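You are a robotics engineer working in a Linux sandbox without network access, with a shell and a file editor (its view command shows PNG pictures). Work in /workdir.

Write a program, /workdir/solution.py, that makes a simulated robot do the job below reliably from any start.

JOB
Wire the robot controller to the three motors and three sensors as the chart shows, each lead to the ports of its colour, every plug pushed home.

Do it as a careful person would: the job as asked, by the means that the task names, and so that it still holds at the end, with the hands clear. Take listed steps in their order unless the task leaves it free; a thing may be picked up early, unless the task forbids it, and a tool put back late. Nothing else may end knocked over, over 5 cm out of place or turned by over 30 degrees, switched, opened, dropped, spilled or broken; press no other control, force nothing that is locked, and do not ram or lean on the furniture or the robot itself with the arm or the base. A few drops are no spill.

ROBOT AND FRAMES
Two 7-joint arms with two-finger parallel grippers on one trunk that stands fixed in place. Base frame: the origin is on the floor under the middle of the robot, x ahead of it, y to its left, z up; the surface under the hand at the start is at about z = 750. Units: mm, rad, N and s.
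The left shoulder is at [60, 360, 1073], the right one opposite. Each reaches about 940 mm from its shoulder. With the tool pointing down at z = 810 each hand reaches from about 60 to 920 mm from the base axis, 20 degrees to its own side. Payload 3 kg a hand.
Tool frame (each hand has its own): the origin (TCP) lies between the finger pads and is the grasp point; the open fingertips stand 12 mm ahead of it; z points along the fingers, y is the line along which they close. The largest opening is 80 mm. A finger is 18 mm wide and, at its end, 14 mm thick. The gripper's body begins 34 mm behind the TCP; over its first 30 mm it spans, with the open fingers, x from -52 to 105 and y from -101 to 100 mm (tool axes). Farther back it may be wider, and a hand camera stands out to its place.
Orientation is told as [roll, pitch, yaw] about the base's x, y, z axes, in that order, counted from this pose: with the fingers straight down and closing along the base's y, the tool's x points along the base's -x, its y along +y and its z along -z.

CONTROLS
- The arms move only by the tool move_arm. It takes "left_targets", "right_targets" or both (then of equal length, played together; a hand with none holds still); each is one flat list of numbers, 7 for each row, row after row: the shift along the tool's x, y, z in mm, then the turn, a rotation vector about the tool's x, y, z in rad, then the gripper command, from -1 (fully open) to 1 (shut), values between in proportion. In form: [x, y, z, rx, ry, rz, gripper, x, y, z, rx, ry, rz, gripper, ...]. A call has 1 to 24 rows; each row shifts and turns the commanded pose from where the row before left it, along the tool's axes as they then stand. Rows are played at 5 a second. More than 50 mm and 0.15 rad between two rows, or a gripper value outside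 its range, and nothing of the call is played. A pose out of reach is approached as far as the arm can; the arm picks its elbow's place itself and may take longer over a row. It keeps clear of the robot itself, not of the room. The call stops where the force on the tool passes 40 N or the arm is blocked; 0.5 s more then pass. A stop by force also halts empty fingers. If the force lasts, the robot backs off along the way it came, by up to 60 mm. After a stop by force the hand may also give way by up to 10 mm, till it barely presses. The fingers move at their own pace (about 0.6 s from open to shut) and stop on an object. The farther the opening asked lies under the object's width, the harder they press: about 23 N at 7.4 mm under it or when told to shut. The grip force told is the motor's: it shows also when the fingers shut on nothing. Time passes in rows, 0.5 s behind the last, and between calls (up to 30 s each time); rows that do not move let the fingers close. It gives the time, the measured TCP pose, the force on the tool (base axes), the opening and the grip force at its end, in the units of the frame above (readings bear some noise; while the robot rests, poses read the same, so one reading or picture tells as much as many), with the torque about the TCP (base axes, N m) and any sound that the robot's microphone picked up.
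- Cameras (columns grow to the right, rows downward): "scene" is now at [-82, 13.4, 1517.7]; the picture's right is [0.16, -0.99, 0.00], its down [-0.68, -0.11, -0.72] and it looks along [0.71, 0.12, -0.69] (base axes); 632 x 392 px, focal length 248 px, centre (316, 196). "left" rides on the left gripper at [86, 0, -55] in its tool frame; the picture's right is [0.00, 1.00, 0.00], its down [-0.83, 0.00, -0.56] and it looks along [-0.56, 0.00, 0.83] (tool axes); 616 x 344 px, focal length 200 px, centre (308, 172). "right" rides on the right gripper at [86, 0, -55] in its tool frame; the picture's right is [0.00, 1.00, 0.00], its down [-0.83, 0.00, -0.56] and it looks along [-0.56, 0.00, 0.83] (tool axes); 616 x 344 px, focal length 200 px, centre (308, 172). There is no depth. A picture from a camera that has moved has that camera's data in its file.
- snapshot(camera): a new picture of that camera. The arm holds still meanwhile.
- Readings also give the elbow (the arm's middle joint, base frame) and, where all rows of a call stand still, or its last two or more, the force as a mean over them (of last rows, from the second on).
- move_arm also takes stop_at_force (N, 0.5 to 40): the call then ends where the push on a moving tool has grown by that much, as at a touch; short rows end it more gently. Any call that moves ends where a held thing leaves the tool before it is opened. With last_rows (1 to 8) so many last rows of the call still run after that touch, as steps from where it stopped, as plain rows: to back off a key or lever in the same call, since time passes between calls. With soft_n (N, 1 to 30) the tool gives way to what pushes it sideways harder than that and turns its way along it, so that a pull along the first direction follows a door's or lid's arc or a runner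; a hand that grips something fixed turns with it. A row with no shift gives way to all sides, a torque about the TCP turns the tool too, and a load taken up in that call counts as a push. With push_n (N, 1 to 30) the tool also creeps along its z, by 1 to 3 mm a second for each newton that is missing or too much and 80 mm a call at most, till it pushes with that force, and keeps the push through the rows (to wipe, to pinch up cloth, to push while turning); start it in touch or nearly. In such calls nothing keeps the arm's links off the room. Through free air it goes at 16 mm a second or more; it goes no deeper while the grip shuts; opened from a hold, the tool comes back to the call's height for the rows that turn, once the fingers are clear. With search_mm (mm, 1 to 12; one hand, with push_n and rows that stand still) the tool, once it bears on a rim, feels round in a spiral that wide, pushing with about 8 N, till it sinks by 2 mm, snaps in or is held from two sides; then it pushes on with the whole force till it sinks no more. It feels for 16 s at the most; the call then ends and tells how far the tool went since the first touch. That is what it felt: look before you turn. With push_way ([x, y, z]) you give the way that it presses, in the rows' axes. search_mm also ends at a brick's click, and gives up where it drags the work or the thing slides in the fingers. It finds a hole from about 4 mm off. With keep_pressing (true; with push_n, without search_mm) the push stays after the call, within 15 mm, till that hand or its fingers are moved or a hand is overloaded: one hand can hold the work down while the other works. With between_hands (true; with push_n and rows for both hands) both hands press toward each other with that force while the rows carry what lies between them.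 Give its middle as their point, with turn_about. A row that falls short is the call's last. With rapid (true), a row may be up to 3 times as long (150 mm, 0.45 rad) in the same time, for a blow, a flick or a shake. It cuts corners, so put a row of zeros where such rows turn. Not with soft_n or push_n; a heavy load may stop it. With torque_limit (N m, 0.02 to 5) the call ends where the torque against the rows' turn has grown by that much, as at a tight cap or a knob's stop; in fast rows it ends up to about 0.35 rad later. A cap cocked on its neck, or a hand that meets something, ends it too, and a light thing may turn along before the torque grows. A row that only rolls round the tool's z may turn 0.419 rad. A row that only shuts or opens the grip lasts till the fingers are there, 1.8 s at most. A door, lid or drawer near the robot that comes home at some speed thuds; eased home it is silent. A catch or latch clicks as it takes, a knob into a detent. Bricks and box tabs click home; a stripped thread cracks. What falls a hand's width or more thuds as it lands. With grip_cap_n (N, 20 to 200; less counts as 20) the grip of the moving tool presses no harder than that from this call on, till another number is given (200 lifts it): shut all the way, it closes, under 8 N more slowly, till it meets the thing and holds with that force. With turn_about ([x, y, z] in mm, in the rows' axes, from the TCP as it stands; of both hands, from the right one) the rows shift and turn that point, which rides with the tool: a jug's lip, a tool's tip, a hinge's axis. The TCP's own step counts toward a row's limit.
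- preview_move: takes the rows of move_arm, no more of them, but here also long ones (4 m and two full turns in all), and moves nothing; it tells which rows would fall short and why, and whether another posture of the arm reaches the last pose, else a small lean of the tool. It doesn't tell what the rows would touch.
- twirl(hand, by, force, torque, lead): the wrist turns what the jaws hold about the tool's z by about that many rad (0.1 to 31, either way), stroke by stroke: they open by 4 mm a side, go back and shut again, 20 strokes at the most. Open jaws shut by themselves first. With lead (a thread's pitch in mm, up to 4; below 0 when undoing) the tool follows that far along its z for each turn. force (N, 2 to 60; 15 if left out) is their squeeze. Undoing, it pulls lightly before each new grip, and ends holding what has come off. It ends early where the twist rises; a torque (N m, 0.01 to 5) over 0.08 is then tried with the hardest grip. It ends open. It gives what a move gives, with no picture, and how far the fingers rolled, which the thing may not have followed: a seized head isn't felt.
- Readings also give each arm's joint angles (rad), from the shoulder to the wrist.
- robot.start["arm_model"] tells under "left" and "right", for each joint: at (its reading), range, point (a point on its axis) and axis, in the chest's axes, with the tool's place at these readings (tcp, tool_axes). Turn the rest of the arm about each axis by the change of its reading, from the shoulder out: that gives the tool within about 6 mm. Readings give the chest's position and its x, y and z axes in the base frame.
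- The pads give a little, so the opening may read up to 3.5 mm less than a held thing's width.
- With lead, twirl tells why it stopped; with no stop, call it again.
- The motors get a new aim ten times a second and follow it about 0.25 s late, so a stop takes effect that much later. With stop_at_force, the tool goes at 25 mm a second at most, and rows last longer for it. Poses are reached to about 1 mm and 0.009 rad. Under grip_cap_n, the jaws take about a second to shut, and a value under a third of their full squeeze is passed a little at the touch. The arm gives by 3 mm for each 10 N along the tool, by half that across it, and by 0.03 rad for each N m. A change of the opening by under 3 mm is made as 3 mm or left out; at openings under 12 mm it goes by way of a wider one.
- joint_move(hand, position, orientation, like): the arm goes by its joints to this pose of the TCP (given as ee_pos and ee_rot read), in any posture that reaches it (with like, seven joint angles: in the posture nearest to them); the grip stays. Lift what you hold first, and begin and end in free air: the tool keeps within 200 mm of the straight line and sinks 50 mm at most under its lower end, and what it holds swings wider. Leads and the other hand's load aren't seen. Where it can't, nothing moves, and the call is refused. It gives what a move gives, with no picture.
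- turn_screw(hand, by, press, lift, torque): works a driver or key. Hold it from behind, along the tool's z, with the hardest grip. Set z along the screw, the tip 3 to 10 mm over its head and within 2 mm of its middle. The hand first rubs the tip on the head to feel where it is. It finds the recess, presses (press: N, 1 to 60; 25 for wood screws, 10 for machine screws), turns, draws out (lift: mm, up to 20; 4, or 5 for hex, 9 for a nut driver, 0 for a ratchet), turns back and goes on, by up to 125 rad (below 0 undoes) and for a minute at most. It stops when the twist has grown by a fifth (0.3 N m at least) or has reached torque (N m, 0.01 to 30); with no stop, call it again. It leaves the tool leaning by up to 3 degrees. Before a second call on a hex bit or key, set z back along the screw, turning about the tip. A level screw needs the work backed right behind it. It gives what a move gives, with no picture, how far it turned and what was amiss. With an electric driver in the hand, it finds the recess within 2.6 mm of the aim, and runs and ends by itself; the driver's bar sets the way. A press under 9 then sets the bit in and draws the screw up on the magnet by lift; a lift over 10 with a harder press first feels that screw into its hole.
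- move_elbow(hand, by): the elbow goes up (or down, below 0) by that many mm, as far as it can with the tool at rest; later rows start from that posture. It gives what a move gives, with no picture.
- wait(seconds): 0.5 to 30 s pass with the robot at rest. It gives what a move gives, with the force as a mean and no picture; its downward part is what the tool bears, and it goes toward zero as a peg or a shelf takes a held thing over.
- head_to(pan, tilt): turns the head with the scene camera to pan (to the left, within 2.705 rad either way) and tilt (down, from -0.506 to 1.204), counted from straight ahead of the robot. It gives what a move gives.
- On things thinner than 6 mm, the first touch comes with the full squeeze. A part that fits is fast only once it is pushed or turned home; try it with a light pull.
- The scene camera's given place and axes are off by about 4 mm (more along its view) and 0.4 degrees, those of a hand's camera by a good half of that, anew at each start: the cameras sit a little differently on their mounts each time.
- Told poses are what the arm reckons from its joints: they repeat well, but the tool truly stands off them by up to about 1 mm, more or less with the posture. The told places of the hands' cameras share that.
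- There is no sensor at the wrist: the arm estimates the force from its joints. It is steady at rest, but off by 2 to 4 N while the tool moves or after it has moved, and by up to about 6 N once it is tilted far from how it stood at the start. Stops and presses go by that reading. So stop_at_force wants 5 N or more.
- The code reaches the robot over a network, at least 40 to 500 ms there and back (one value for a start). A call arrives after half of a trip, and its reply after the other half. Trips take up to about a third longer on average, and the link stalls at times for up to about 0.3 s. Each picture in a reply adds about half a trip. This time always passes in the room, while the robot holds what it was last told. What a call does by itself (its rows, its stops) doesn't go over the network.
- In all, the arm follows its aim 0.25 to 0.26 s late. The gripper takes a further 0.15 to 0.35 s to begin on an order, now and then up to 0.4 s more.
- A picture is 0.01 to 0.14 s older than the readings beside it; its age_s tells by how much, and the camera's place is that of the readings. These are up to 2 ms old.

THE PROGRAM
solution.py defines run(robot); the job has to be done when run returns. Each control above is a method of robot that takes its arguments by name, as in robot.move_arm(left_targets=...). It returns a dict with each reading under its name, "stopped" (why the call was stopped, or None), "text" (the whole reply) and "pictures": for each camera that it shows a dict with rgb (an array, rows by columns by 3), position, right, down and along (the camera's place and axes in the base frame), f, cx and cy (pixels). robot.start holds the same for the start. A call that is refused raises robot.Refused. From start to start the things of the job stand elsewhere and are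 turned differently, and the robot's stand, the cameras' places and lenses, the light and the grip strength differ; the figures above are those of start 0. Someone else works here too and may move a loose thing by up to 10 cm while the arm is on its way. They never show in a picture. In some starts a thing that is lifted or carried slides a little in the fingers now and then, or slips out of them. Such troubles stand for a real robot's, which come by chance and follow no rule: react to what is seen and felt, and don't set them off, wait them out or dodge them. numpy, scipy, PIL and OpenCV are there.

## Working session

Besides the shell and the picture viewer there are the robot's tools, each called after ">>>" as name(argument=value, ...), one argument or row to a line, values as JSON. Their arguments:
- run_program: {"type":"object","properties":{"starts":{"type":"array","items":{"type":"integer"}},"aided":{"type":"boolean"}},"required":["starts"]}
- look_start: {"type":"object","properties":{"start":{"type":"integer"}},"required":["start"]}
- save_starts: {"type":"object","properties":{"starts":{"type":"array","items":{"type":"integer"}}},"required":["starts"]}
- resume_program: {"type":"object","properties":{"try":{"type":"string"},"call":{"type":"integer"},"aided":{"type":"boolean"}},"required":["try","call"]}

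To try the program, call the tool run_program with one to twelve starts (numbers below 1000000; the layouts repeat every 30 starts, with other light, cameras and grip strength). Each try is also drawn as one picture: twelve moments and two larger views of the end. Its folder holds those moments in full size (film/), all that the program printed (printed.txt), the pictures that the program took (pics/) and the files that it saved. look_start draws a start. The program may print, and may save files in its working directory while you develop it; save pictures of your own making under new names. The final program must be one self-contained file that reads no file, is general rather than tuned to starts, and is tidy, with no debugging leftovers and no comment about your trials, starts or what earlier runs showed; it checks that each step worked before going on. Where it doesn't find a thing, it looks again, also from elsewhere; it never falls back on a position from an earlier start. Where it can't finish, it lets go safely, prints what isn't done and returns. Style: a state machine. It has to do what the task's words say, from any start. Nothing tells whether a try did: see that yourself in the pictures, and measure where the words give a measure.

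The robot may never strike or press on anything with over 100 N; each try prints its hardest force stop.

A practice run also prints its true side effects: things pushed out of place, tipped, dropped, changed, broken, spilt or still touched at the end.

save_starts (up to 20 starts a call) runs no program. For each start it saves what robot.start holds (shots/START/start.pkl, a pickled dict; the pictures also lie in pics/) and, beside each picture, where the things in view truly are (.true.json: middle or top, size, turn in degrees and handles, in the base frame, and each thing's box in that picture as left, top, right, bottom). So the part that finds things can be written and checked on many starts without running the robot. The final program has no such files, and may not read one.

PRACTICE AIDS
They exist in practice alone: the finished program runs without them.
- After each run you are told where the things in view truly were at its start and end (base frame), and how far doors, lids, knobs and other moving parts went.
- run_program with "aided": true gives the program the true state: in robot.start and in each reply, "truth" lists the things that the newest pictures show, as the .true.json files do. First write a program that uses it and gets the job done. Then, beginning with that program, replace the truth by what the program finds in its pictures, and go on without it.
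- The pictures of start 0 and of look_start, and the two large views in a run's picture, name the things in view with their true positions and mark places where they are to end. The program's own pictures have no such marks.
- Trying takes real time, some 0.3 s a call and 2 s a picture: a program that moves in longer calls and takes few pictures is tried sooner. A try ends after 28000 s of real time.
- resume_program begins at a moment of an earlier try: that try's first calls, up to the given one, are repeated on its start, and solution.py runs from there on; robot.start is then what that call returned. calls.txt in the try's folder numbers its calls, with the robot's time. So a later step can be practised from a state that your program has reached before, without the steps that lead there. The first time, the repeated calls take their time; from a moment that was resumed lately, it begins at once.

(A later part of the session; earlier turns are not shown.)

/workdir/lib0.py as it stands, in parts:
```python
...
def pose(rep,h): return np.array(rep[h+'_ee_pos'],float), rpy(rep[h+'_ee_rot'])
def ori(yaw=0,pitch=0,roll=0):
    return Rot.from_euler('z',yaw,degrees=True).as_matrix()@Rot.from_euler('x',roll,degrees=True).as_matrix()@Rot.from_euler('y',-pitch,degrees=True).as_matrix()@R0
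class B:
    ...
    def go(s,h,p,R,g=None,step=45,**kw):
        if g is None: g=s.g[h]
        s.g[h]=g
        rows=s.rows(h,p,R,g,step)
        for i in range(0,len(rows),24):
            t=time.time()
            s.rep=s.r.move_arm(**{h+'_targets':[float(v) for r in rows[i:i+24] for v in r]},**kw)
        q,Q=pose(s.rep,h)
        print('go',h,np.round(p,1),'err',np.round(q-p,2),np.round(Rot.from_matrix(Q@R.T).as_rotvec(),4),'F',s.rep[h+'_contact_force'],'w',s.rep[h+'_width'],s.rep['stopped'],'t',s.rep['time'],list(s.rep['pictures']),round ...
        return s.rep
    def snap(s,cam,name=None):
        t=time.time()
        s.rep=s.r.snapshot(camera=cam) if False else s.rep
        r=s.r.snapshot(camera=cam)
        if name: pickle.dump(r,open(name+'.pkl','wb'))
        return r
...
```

>>> run_program(
  starts=[0],
  aided=true,
)

```text
start 0: the program ran to its end; ended at 87 s after 78 calls; force stops 0; side effects: none; picture: runs/004_start0/film.png
truly, at the start (base frame, mm): red motor lead middle [607.0, 486.0, 753.0]; red motor plug middle [732.0, 463.0, 757.0], turned -111.0 degrees; red motor plug middle [717.0, 422.0, 757.0], turned -111.0 degrees; yellow motor lead middle [563.0, 355.0, 753.0]; yellow motor plug middle [685.0, 322.0, 757.0], turned -115.0 degrees; yellow motor plug middle [667.0, 282.0, 757.0], turned -115.0 degrees; blue motor lead middle [557.0, 213.0, 753.0]; blue motor plug middle [680.0, 180.0, 757.0], turned -115.0 degrees; blue motor plug middle [661.0, 140.0, 757.0], turned -115.0 degrees; red sensor lead middle [618.0, 26.0, 753.0]; red sensor plug middle [731.0, 85.0, 757.0], turned -73.0 degrees; red sensor plug middle [744.0, 43.0, 757.0], turned -73.0 degrees; yellow sensor lead middle [577.0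, -117.0, 756.0]; yellow sensor plug middle [688.0, -56.0, 758.0], turned -66.0 degrees; yellow sensor plug middle [701.0, -93.0, 758.0], turned -70.0 degrees; blue sensor lead middle [579.0, -112.0, 754.0]
truly, at the end (base frame, mm): red motor lead middle [607.0, 486.0, 753.0]; red motor plug middle [732.0, 463.0, 757.0], turned -111.0 degrees; red motor plug middle [717.0, 422.0, 757.0], turned -111.0 degrees; yellow motor lead middle [563.0, 355.0, 753.0]; yellow motor plug middle [685.0, 322.0, 757.0], turned -115.0 degrees; yellow motor plug middle [667.0, 282.0, 757.0], turned -115.0 degrees; blue motor lead middle [557.0, 213.0, 753.0]; blue motor plug middle [680.0, 180.0, 757.0], turned -115.0 degrees; blue motor plug middle [661.0, 140.0, 757.0], turned -115.0 degrees; red sensor lead middle [618.0, 26.0, 753.0]; red sensor plug middle [731.0, 85.0, 757.0], turned -73.0 degrees; red sensor plug middle [744.0, 43.0, 757.0], turned -73.0 degrees; yellow sensor lead middle [577.0, -117.0, 756.0]; yellow sensor plug middle [688.0, -56.0, 758.0], turned -66.0 degrees; yellow sensor plug middle [701.0, -93.0, 758.0], turned -70.0 degrees; blue sensor lead middle [579.0, -112.0, 754.0]
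[] 0.3
go right [700  60 900] err [ 0.4 -0.2 -0.9] [ 0.0019 -0.0032 -0.0055] F [-0.5, 0.5, 0.4] w 80.0 None t 28.0 [] 0.5
go right [745  60 815] err [-0.2  0.9  1. ] [-0.      0.0018  0.004 ] F [0.0, -1.0, 1.8] w 80.0 None t 31.7 [] 0.5
go right [700 130 900] err [ 0.6  0.  -0.2] [-0.0019 -0.0002  0.0015] F [-0.1, 0.2, 0.5] w 80.0 None t 34.6 [] 0.3
go right [745 130 815] err [-1.4 -0.5 -1. ] [-0.0039  0.0018  0.001 ] F [-0.8, -0.6, -1.6] w 80.0 None t 37.7 [] 0.4
go right [700  60 900] err [ 0.1  1.1 -0.2] [ 0.002 -0.005  0.   ] F [-0.6, -0.2, 0.2] w 80.0 None t 40.6 [] 0.4
go right [735  43 785] err [ 0. -1.  0.] [ 0.002   0.0037 -0.0027] F [-0.1, -0.1, 0.6] w 80.0 None t 42.1 [] 0.5
go right [700  60 900] err [-0.5 -0.1  0.4] [-0.002  0.001 -0.004] F [-0.6, -0.7, -0.2] w 80.0 None t 45.0 [] 0.4
go right [ 600 -300 1000] err [ 0.7  0.6 -0.3] [ 0.002 -0.004  0.   ] F [0.1, -0.5, -0.9] w 80.0 None t 47.5 [] 0.6
go left [700 180 900] err [0.5 0.4 0.1] [ 0.0019 -0.0002  0.0055] F [2.3, -1.2, 1.1] w 80.0 None t 50.1 [] 0.7
go left [745 180 815] err [0.9 0.  1.1] [ 0.0039 -0.0032 -0.003 ] F [1.9, -0.9, 2.4] w 80.0 None t 53.0 [] 0.5
go left [700 250 900] err [-0.2  0.1 -0.9] [-0.0087 -0.0022  0.0027] F [1.3, -1.8, 0.4] w 80.0 None t 56.2 [] 0.4
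go left [745 250 815] err [ 0.4 -0.4  0.7] [0.0019 0.0048 0.0005] F [2.6, 0.8, 1.2] w 80.0 None t 59.1 [] 0.3
go left [700 320 900] err [-0.2  0.5 -1.4] [ 0.0019 -0.0032  0.0015] F [1.6, -0.8, 1.2] w 80.0 None t 62.0 [] 0.4
go left [745 320 815] err [-0.4 -0.4  1.4] [ 0.0019  0.0018 -0.0085] F [0.3, -2.6, 2.2] w 80.0 None t 64.9 [] 0.3
go left [700 390 900] err [ 0.   0.5 -0.9] [ 0.0019 -0.0002  0.0005] F [1.8, -0.9, 1.3] w 80.0 None t 68.0 [] 0.4
go left [745 390 815] err [-0.4 -0.2 -0.4] [-0.0048 -0.0022 -0.0003] F [1.4, 0.2, 1.3] w 80.0 None t 71.1 [] 0.4
go left [675 180 850] err [ 1.1 -0.3  0.1] [0.0031 0.0019 0.0013] F [0.2, -1.6, -0.2] w 80.0 None t 74.4 [] 0.4
go left [675 180 785] err [0.3 0.1 0.2] [0.0008 0.004  0.0033] F [0.4, 0.2, -0.8] w 80.0 None t 75.7 [] 0.3
go left [675 180 850] err [-0.9 -0.4 -0.5] [-0.0027 -0.001   0.0013] F [1.2, -2.0, -1.9] w 80.0 None t 78.4 [] 0.3
go left [600 150 900] err [-0.3  1.2 -0.1] [0.003 0.    0.   ] F [2.1, -0.4, -1.2] w 80.0 None t 80.0 [] 0.4
go right [ 600 -120  950] err [-0.8  0.1  0.7] [0.004  0.002  0.0032] F [-1.7, 0.5, 0.0] w 80.0 None t 83.3 [] 0.7
go right [ 600 -120  950] err [0.3 0.2 0. ] [-0.0016 -0.0095 -0.0063] F [0.2, -1.3, 1.4] w 80.0 None t 85.0 [] 0.6
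```

```bash
cd /workdir; cat > mont.py <<'E'
import pickle, cv2, numpy as np, sys
def load(f):
    r=pickle.load(open(f,'rb')); return list(r['pictures'].values())[0] if len(r['pictures'])==1 else r['pictures']
def mont(ims,cols,out,scale=1,labels=None):
    L=[]
    for i,im in enumerate(ims):
        im=cv2.resize(np.ascontiguousarray(im),None,fx=scale,fy=scale,interpolation=cv2.INTER_CUBIC)
        if labels is not None: cv2.putText(im,str(labels[i]),(5,20),0,0.6,(255,0,255),2)
        L.append(im)
    H=max(i.shape[0] for i in L);W=max(i.shape[1] for i in L)
    L=[np.pad(i,((0,H-i.shape[0]),(0,W-i.shape[1]),(0,0))) for i in L]
    while len(L)%cols: L.append(np.zeros_like(L[0]))
    M=np.vstack([np.hstack(L[i:i+cols]) for i in range(0,len(L),cols)])
    cv2.imwrite(out,M[:,:,::-1])
E
python3 - <<'E'
from mont import *
ks=[3,6,7,11,12,16,21,22]
mont([load(f'runs/004_start0/e{k}.pkl')['rgb'][::-1,::-1] for k in ks],2,'v/a.png',1.4,ks)
E
head -30 runs/004_start0/printed.txt | tail -8
```

```text
go left [700 320 900] err [-0.2  0.5 -1.4] [ 0.0019 -0.0032  0.0015] F [1.6, -0.8, 1.2] w 80.0 None t 62.0 [] 0.4
go left [745 320 815] err [-0.4 -0.4  1.4] [ 0.0019  0.0018 -0.0085] F [0.3, -2.6, 2.2] w 80.0 None t 64.9 [] 0.3
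go left [700 390 900] err [ 0.   0.5 -0.9] [ 0.0019 -0.0002  0.0005] F [1.8, -0.9, 1.3] w 80.0 None t 68.0 [] 0.4
go left [745 390 815] err [-0.4 -0.2 -0.4] [-0.0048 -0.0022 -0.0003] F [1.4, 0.2, 1.3] w 80.0 None t 71.1 [] 0.4
go left [675 180 850] err [ 1.1 -0.3  0.1] [0.0031 0.0019 0.0013] F [0.2, -1.6, -0.2] w 80.0 None t 74.4 [] 0.4
go left [675 180 785] err [0.3 0.1 0.2] [0.0008 0.004  0.0033] F [0.4, 0.2, -0.8] w 80.0 None t 75.7 [] 0.3
go left [675 180 850] err [-0.9 -0.4 -0.5] [-0.0027 -0.001   0.0013] F [1.2, -2.0, -1.9] w 80.0 None t 78.4 [] 0.3
go left [600 150 900] err [-0.3  1.2 -0.1] [0.003 0.    0.   ] F [2.1, -0.4, -1.2] w 80.0 None t 80.0 [] 0.4
```

View /workdir/v/a.png

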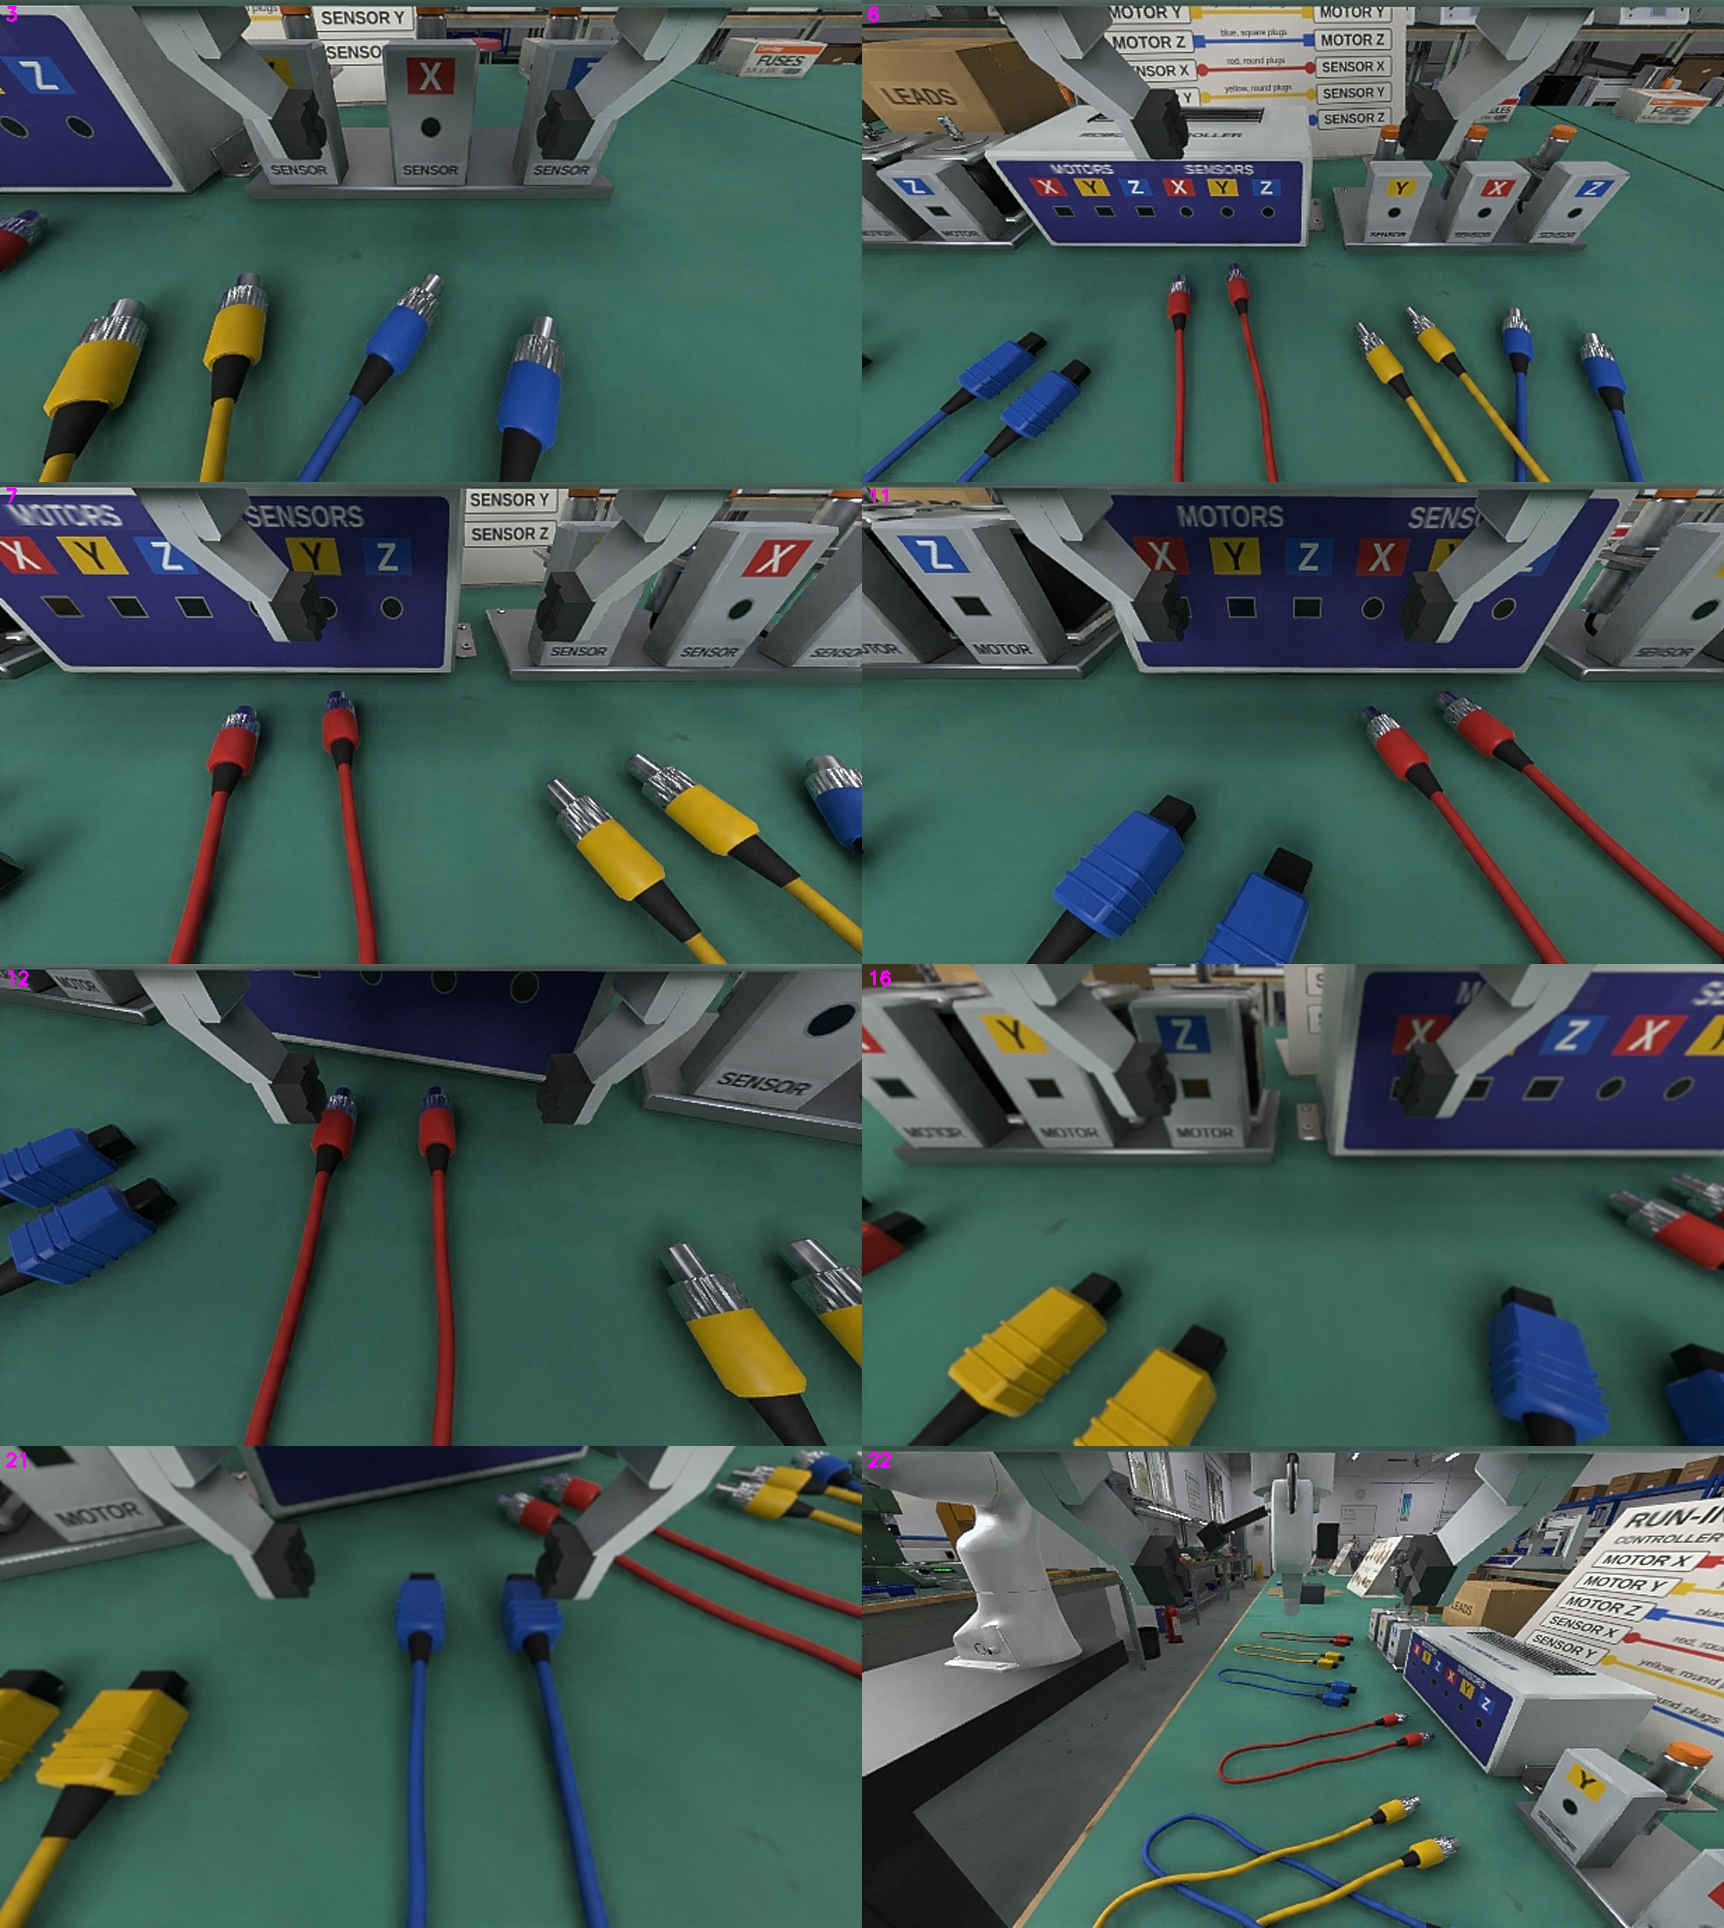

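```bash
cd /workdir; python3 - <<'E'
from mont import *
L=lambda k: load(f'runs/004_start0/e{k}.pkl')['rgb'][::-1,::-1]
def br(im,g=0.6): return (255*(im/255.)**g).astype(np.uint8)
mont([br(L(11)[20:130,190:410]),br(L(3)[20:130,190:410]),br(L(11)[210:344,120:340]),br(L(12)[180:344,420:616]),br(L(22)[0:130,190:410]),br(L(12)[90:240,0:200])],2,'v/a.png',4)
E
```

```text
(no output)
```

View /workdir/v/a.png

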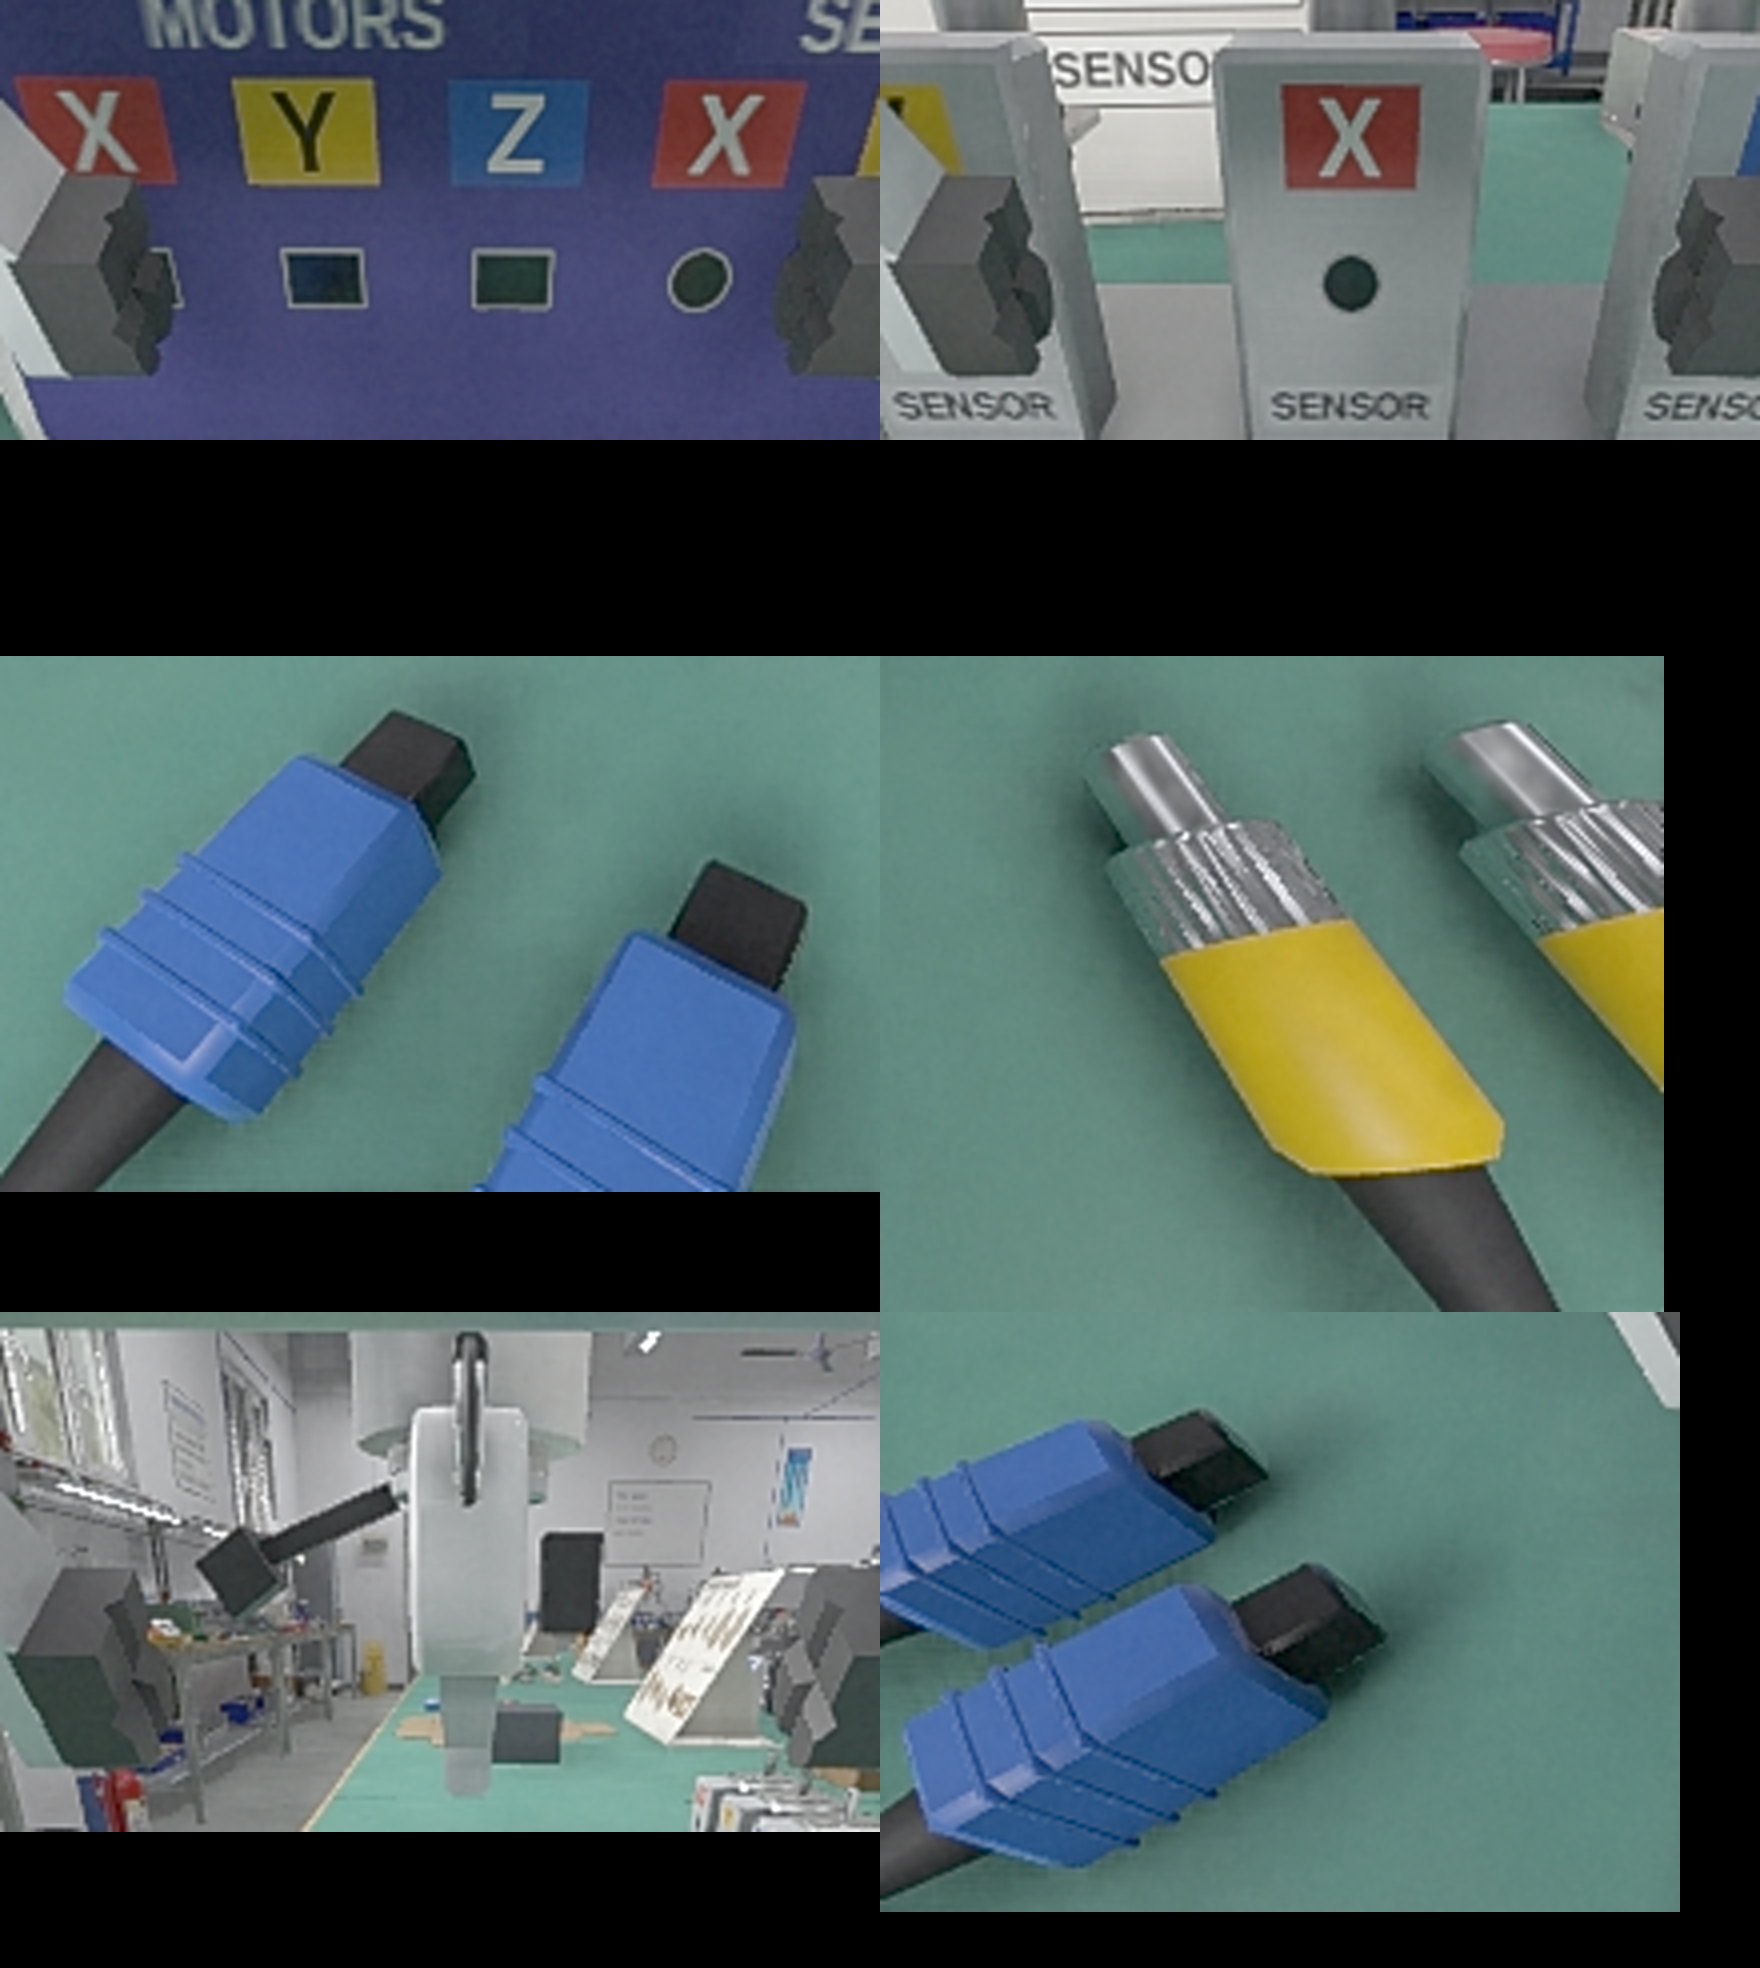

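```bash
cd /workdir; cat > geo.py <<'E'
import numpy as np, cv2
def proj(p,X):
    d=np.asarray(X,float)-p['position']; z=d@p['along']
    return np.stack([p['cx']+p['f']*(d@p['right'])/z,p['cy']+p['f']*(d@p['down'])/z],-1)
def ray(p,u,v):
    r=p['along']+p['right']*(u-p['cx'])/p['f']+p['down']*(v-p['cy'])/p['f']; return r/np.linalg.norm(r)
def tri(obs):
    A=np.zeros((3,3));b=np.zeros(3)
    for p,u,v in obs:
        r=ray(p,u,v);M=np.eye(3)-np.outer(r,r);A+=M;b+=M@p['position']
    return np.linalg.solve(A,b)
def rect(p,o,eu,ev,W,H,res):
    u,v=np.meshgrid(np.arange(W)*res,np.arange(H)*res)
    X=np.asarray(o,float)+u[...,None]*np.asarray(eu,float)+v[...,None]*np.asarray(ev,float)
    q=(proj(p,X)-0.5).astype(np.float32)
    return cv2.remap(p['rgb'],q[...,0],q[...,1],cv2.INTER_CUBIC)
E
python3 - <<'E'
from mont import *; from geo import *
P={k:load(f'runs/004_start0/e{k}.pkl') for k in range(22)}
def m(k,U,V,col,row): return (P[k],616-(U-col*862)/1.4,344-(V-row*482)/1.4)
print(tri([m(7,391,607,0,1),m(11,1504,607,1,1),m(6,1267,212,1,0),m(3,80,127,0,0)]))
print(tri([m(7,192,607,0,1),m(11,1307,607,1,1),m(6,1146,212,1,0)]))
print(tri([m(7,741,609,0,1),m(3,431,127,0,0),m(6,1483,212,1,0)]))
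print(tri([m(11,972,606,1,1),m(6,939,212,1,0)]))
ims=[]
for ks in [(1,3,5,7,9,11,14,16,18,20)]:
    for k in ks:
        ims.append(rect(P[k],[801,480,860],[0,-1,0],[0,0,-1],1600,240,0.5))
mont([np.where(np.max(a,2,keepdims=True)>0,a,b) for a,b in zip(ims[::2],ims[1::2])],1,'v/a.png',1)
E
```

```text
[795.86150151  20.8658266  796.3726774 ]
[794.94430276 122.20980432 796.5584836 ]
[ 796.8095145  -159.53114521  795.64164791]
[793.72191466 292.6340913  797.03408333]
```

View /workdir/v/a.png

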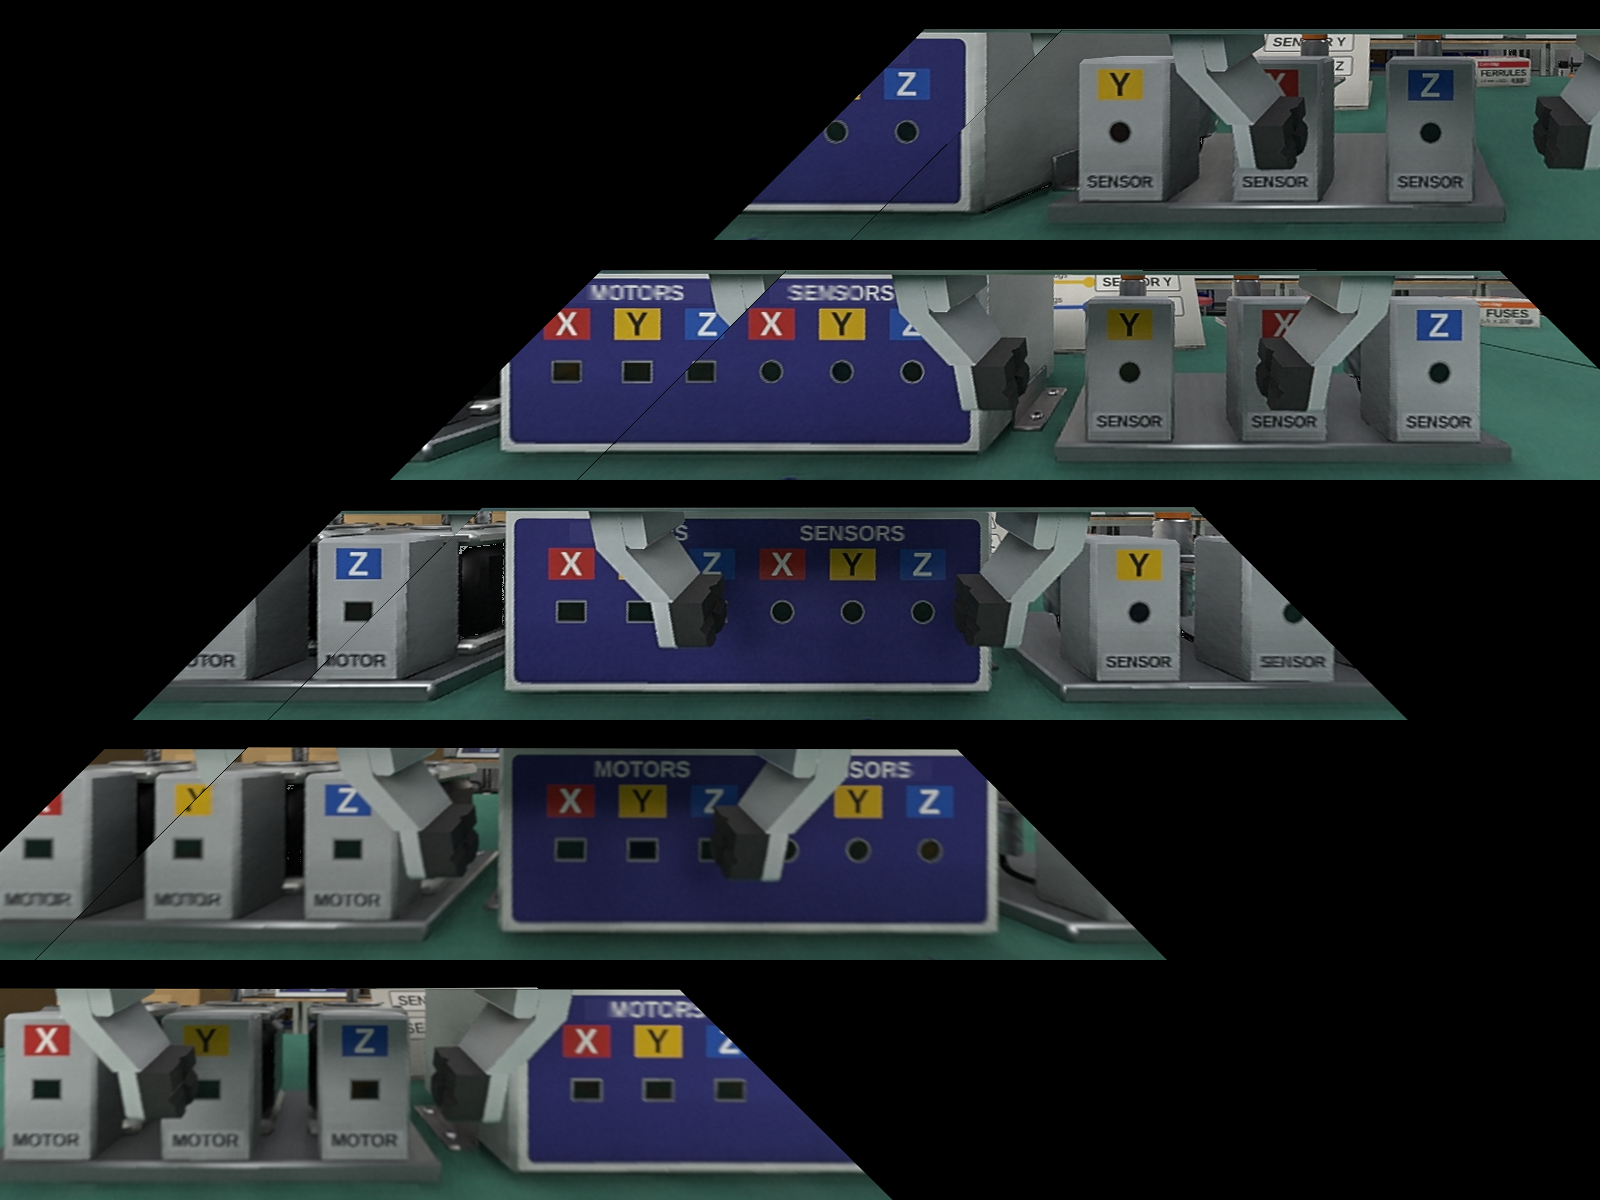

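```bash
cd /workdir; python3 - <<'E'
from mont import *; from geo import *
P={k:load(f'runs/004_start0/e{k}.pkl') for k in range(22)}
def br(im,g=0.6): return (255*(im/255.)**g).astype(np.uint8)
def view(k,c,yaw,z):
    a=np.array([np.cos(np.radians(yaw)),np.sin(np.radians(yaw)),0]);b=np.array([a[1],-a[0],0])
    o=np.array([c[0],c[1],z])-a*50-b*15
    im=br(rect(P[k],o,a,b,850,300,0.1))
    for i in range(0,850,50): cv2.line(im,(i,0),(i,12 if i%100 else 25),(255,255,255),1)
    for i in range(0,300,50): cv2.line(im,(0,i),(12,i),(255,255,255),1)
    cv2.drawMarker(im,(500,150),(255,255,255),0,10)
    return im
mont([view(11,(680,180),-25,765),view(11,(680,180),-25,761.5),view(11,(680,180),-25,757.5),view(10,(680,180),-25,757.5),view(12,(688,-56),24,757.5),view(3,(701,-93),20,757.5),view(5,(688,-56),24,757.5),view(4,(688,-56),24,757.5)],2,'v/a.png',1)
E
```

```text
(no output)
```

View /workdir/v/a.png

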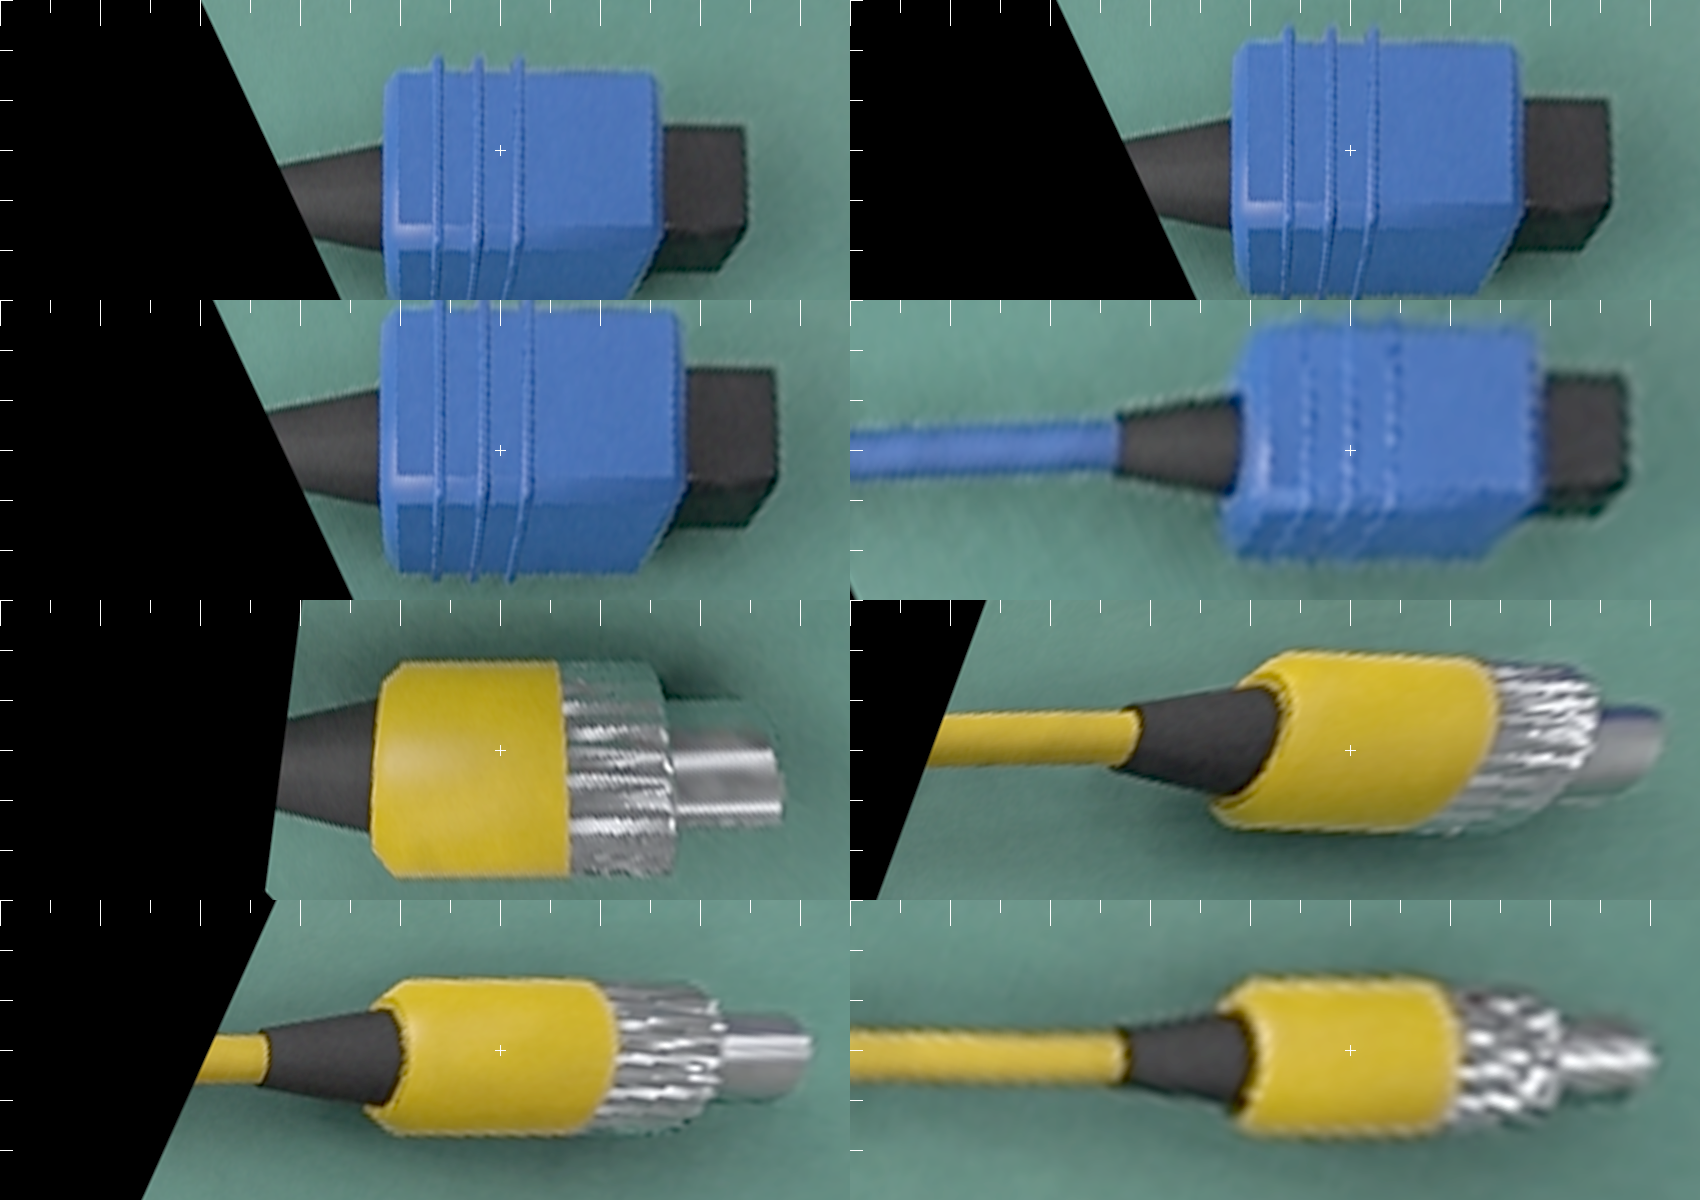

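```bash
cd /workdir; cat > /tmp/ba.py <<'E'
from mont import *; from geo import *
from scipy.optimize import least_squares
from scipy.spatial.transform import Rotation as Rot
P={k:load(f'runs/004_start0/e{k}.pkl') for k in range(21) if k!=12}
ys=[442.5,367.5,292.6,190.2,156.2,122.2,88.5,54.5,20.8,-84.5,-159.5,-234.5]
obs=[]
for k,p in P.items():
    for j,y in enumerate(ys):
        X=np.array([795.8-(y-20)*0.007,y,796.3])
        q=proj(p,X)
        if not(10<q[0]<606 and 10<q[1]<334) or abs(y-p['position'][1])>130: continue
        o=X+[0,12,10]
        im=rect(p,o,[0.007,-1,0],[0,0,-1],121,101,0.2).astype(float)
        g=im[...,2] if 3<=j<9 else im.mean(2)
        bg=np.median(np.r_[g[0],g[-1],g[:,0],g[:,-1]]); fg=np.percentile(g,8)
        m=(g<(bg+fg)/2).astype(np.uint8)
        n,lab,st,ce=cv2.connectedComponentsWithStats(m)
        l=lab[50,60]
        if l==0: continue
        w,h=st[l,2]*.2,st[l,3]*.2
        ok=(abs(w-(13 if j<6 else 10))<1.5 and abs(h-(9 if j<6 else 10))<1.5)
        if ok:
            Y=o+np.array([0.007,-1,0])*ce[l,0]*.2+np.array([0,0,-1])*ce[l,1]*.2
            obs.append((k,j,proj(p,Y),w,h))
print(len(obs))
for j in range(12):
    o=[x for x in obs if x[1]==j]
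    for nm,oo in (('R',[x for x in o if x[0]<13]),('L',[x for x in o if x[0]>=13])):
        if len(oo)>1:
            X=tri([(P[k],*q) for k,_,q,_,_ in oo])
            print(j,nm,len(oo),X.round(2),'size',np.mean([x[3:] for x in oo],0).round(2),'res',np.round([np.linalg.norm(proj(P[k],X)-q) for k,_,q,_,_ in oo],1))
E
PYTHONPATH=. python3 /tmp/ba.py
```

```text
Traceback (most recent call last):
  File "/tmp/ba.py", line 1, in <module>
    from mont import *; from geo import *
    ^^^^^^^^^^^^^^^^^^
  File "/workdir/mont.py", line 1, in <module>
    import pickle, cv2, numpy as np, sys
ModuleNotFoundError: No module named 'cv2'
```

```bash
cd /workdir; echo $PYTHONPATH; cp /tmp/ba.py ba.py; python3 ba.py
```

```text
49
1 L 2 [790.53 373.66 798.92] size [12.5  8.7] res [0.  0.1]
2 L 3 [791.43 298.97 798.45] size [12.47  8.53] res [0.  0.2 0.1]
3 L 2 [791.99 194.2  798.08] size [12.4  8. ] res [0.4 0.2]
4 R 4 [795.79 156.4  796.13] size [12.55  8.45] res [0.1 0.4 0.2 0.6]
5 R 5 [796.16 122.48 795.88] size [12.6   8.28] res [0.2 0.1 0.1 0.2 0.6]
6 R 4 [796.05  88.36 795.88] size [9.35 9.3 ] res [0.1 0.4 0.3 0.4]
7 R 4 [796.17  54.46 795.78] size [9.2  9.15] res [0.1 0.  0.5 0.2]
7 L 2 [792.7   58.03 797.82] size [9.3 9.3] res [0.  0.1]
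8 R 8 [796.01  20.43 795.8 ] size [9.28 9.18] res [0.1 0.2 0.1 0.4 0.1 0.4 0.3 0.4]
9 R 4 [796.12 -84.59 795.63] size [10.25 10.1 ] res [0.  0.1 0.3 0.1]
10 R 4 [ 796.24 -159.67  795.57] size [10.25 10.05] res [0.  0.1 0.2 0.1]
11 R 3 [ 796.42 -234.91  795.35] size [10.33 10.07] res [0.1 0.1 0.1]
```

```bash
cd /workdir; cat > /tmp/body.py <<'E'
def run(robot):
    b=B(robot)
    k=0
    def S(h):
        nonlocal k
        robot.wait(seconds=0.5)
        r=b.snap(h,f'e{k}'); k+=1
        for t in r['truth']['things'] if isinstance(r['truth'],dict) else r['truth']:
            if t['name'].startswith('red sensor plug') : print('   ',k-1,t['centre'],t['yaw'],t['tilt'])
    def rel(h,d,g,n=1,**kw):
        p,R=pose(b.rep,h)
        b.rep=robot.move_arm(**{h+'_targets':(list(R.T@np.array(d,float)/n)+[0,0,0,g])*n},**kw)
        r=b.rep; b.g[h]=g
        print('rel',d,kw,r[h+'_ee_pos'],r[h+'_ee_rot'],r[h+'_contact_force'],r[h+'_width'],r[h+'_finger_force'],r['stopped'],r['time'],[l for l in r['text'].split('\n') if not l.startswith(('left','right','chest','head','time'))])
    # side view of the left hand
    b.go('left',[600,200,950],ori(0,0))
    b.go('right',[600,-30,930],ori(90,30)); S('right')
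    b.go('left',[600,200,950],ori(-90,0)); S('right')
    b.go('left',[600,200,950],ori(-90,0),g=0.5); S('right')
    b.go('left',[600,200,950],ori(-45,0),g=1); S('right')
    b.go('left',[550,450,1000],ori(0,0),g=-1)
    b.go('right',[600,-30,930],ori(0,0))
    h='right'
    a=np.array([np.cos(np.radians(17)),np.sin(np.radians(17)),0])
    c=np.array([731,85,0])-a*3
    G=lambda w: 1-w/40
    b.go(h,c+[0,0,810],ori(17,15),g=G(28)); S(h)
    b.go(h,c+[0,0,770],ori(17,15)); S(h)
    rel(h,[0,0,-10],G(28),2,stop_at_force=6); S(h)
    rel(h,[0,0,1.5],G(28))
    rel(h,[0,0,0],1,4); S(h)
    p,R=pose(b.rep,h); dz=p[2]-757.5
    print('dz',dz)
    b.go(h,c+[0,0,800],ori(17,15)); S(h)
    b.go(h,[796-28.5-15,88.4,796+dz],ori(0,15)); S(h)
    b.go(h,[796-28.5-3,88.4,796+dz],ori(0,15)); S(h)
    for i in range(8):
        rel(h,[2,0,0],1,1,stop_at_force=30)
    S(h)
    rel(h,[-2,0,0],1,2)
    rel(h,[0,0,0],G(20),3)
    rel(h,[-20,0,40],G(20),2); S(h)
E
cat lib0.py /tmp/body.py > solution.py
```

```text
(no output)
```

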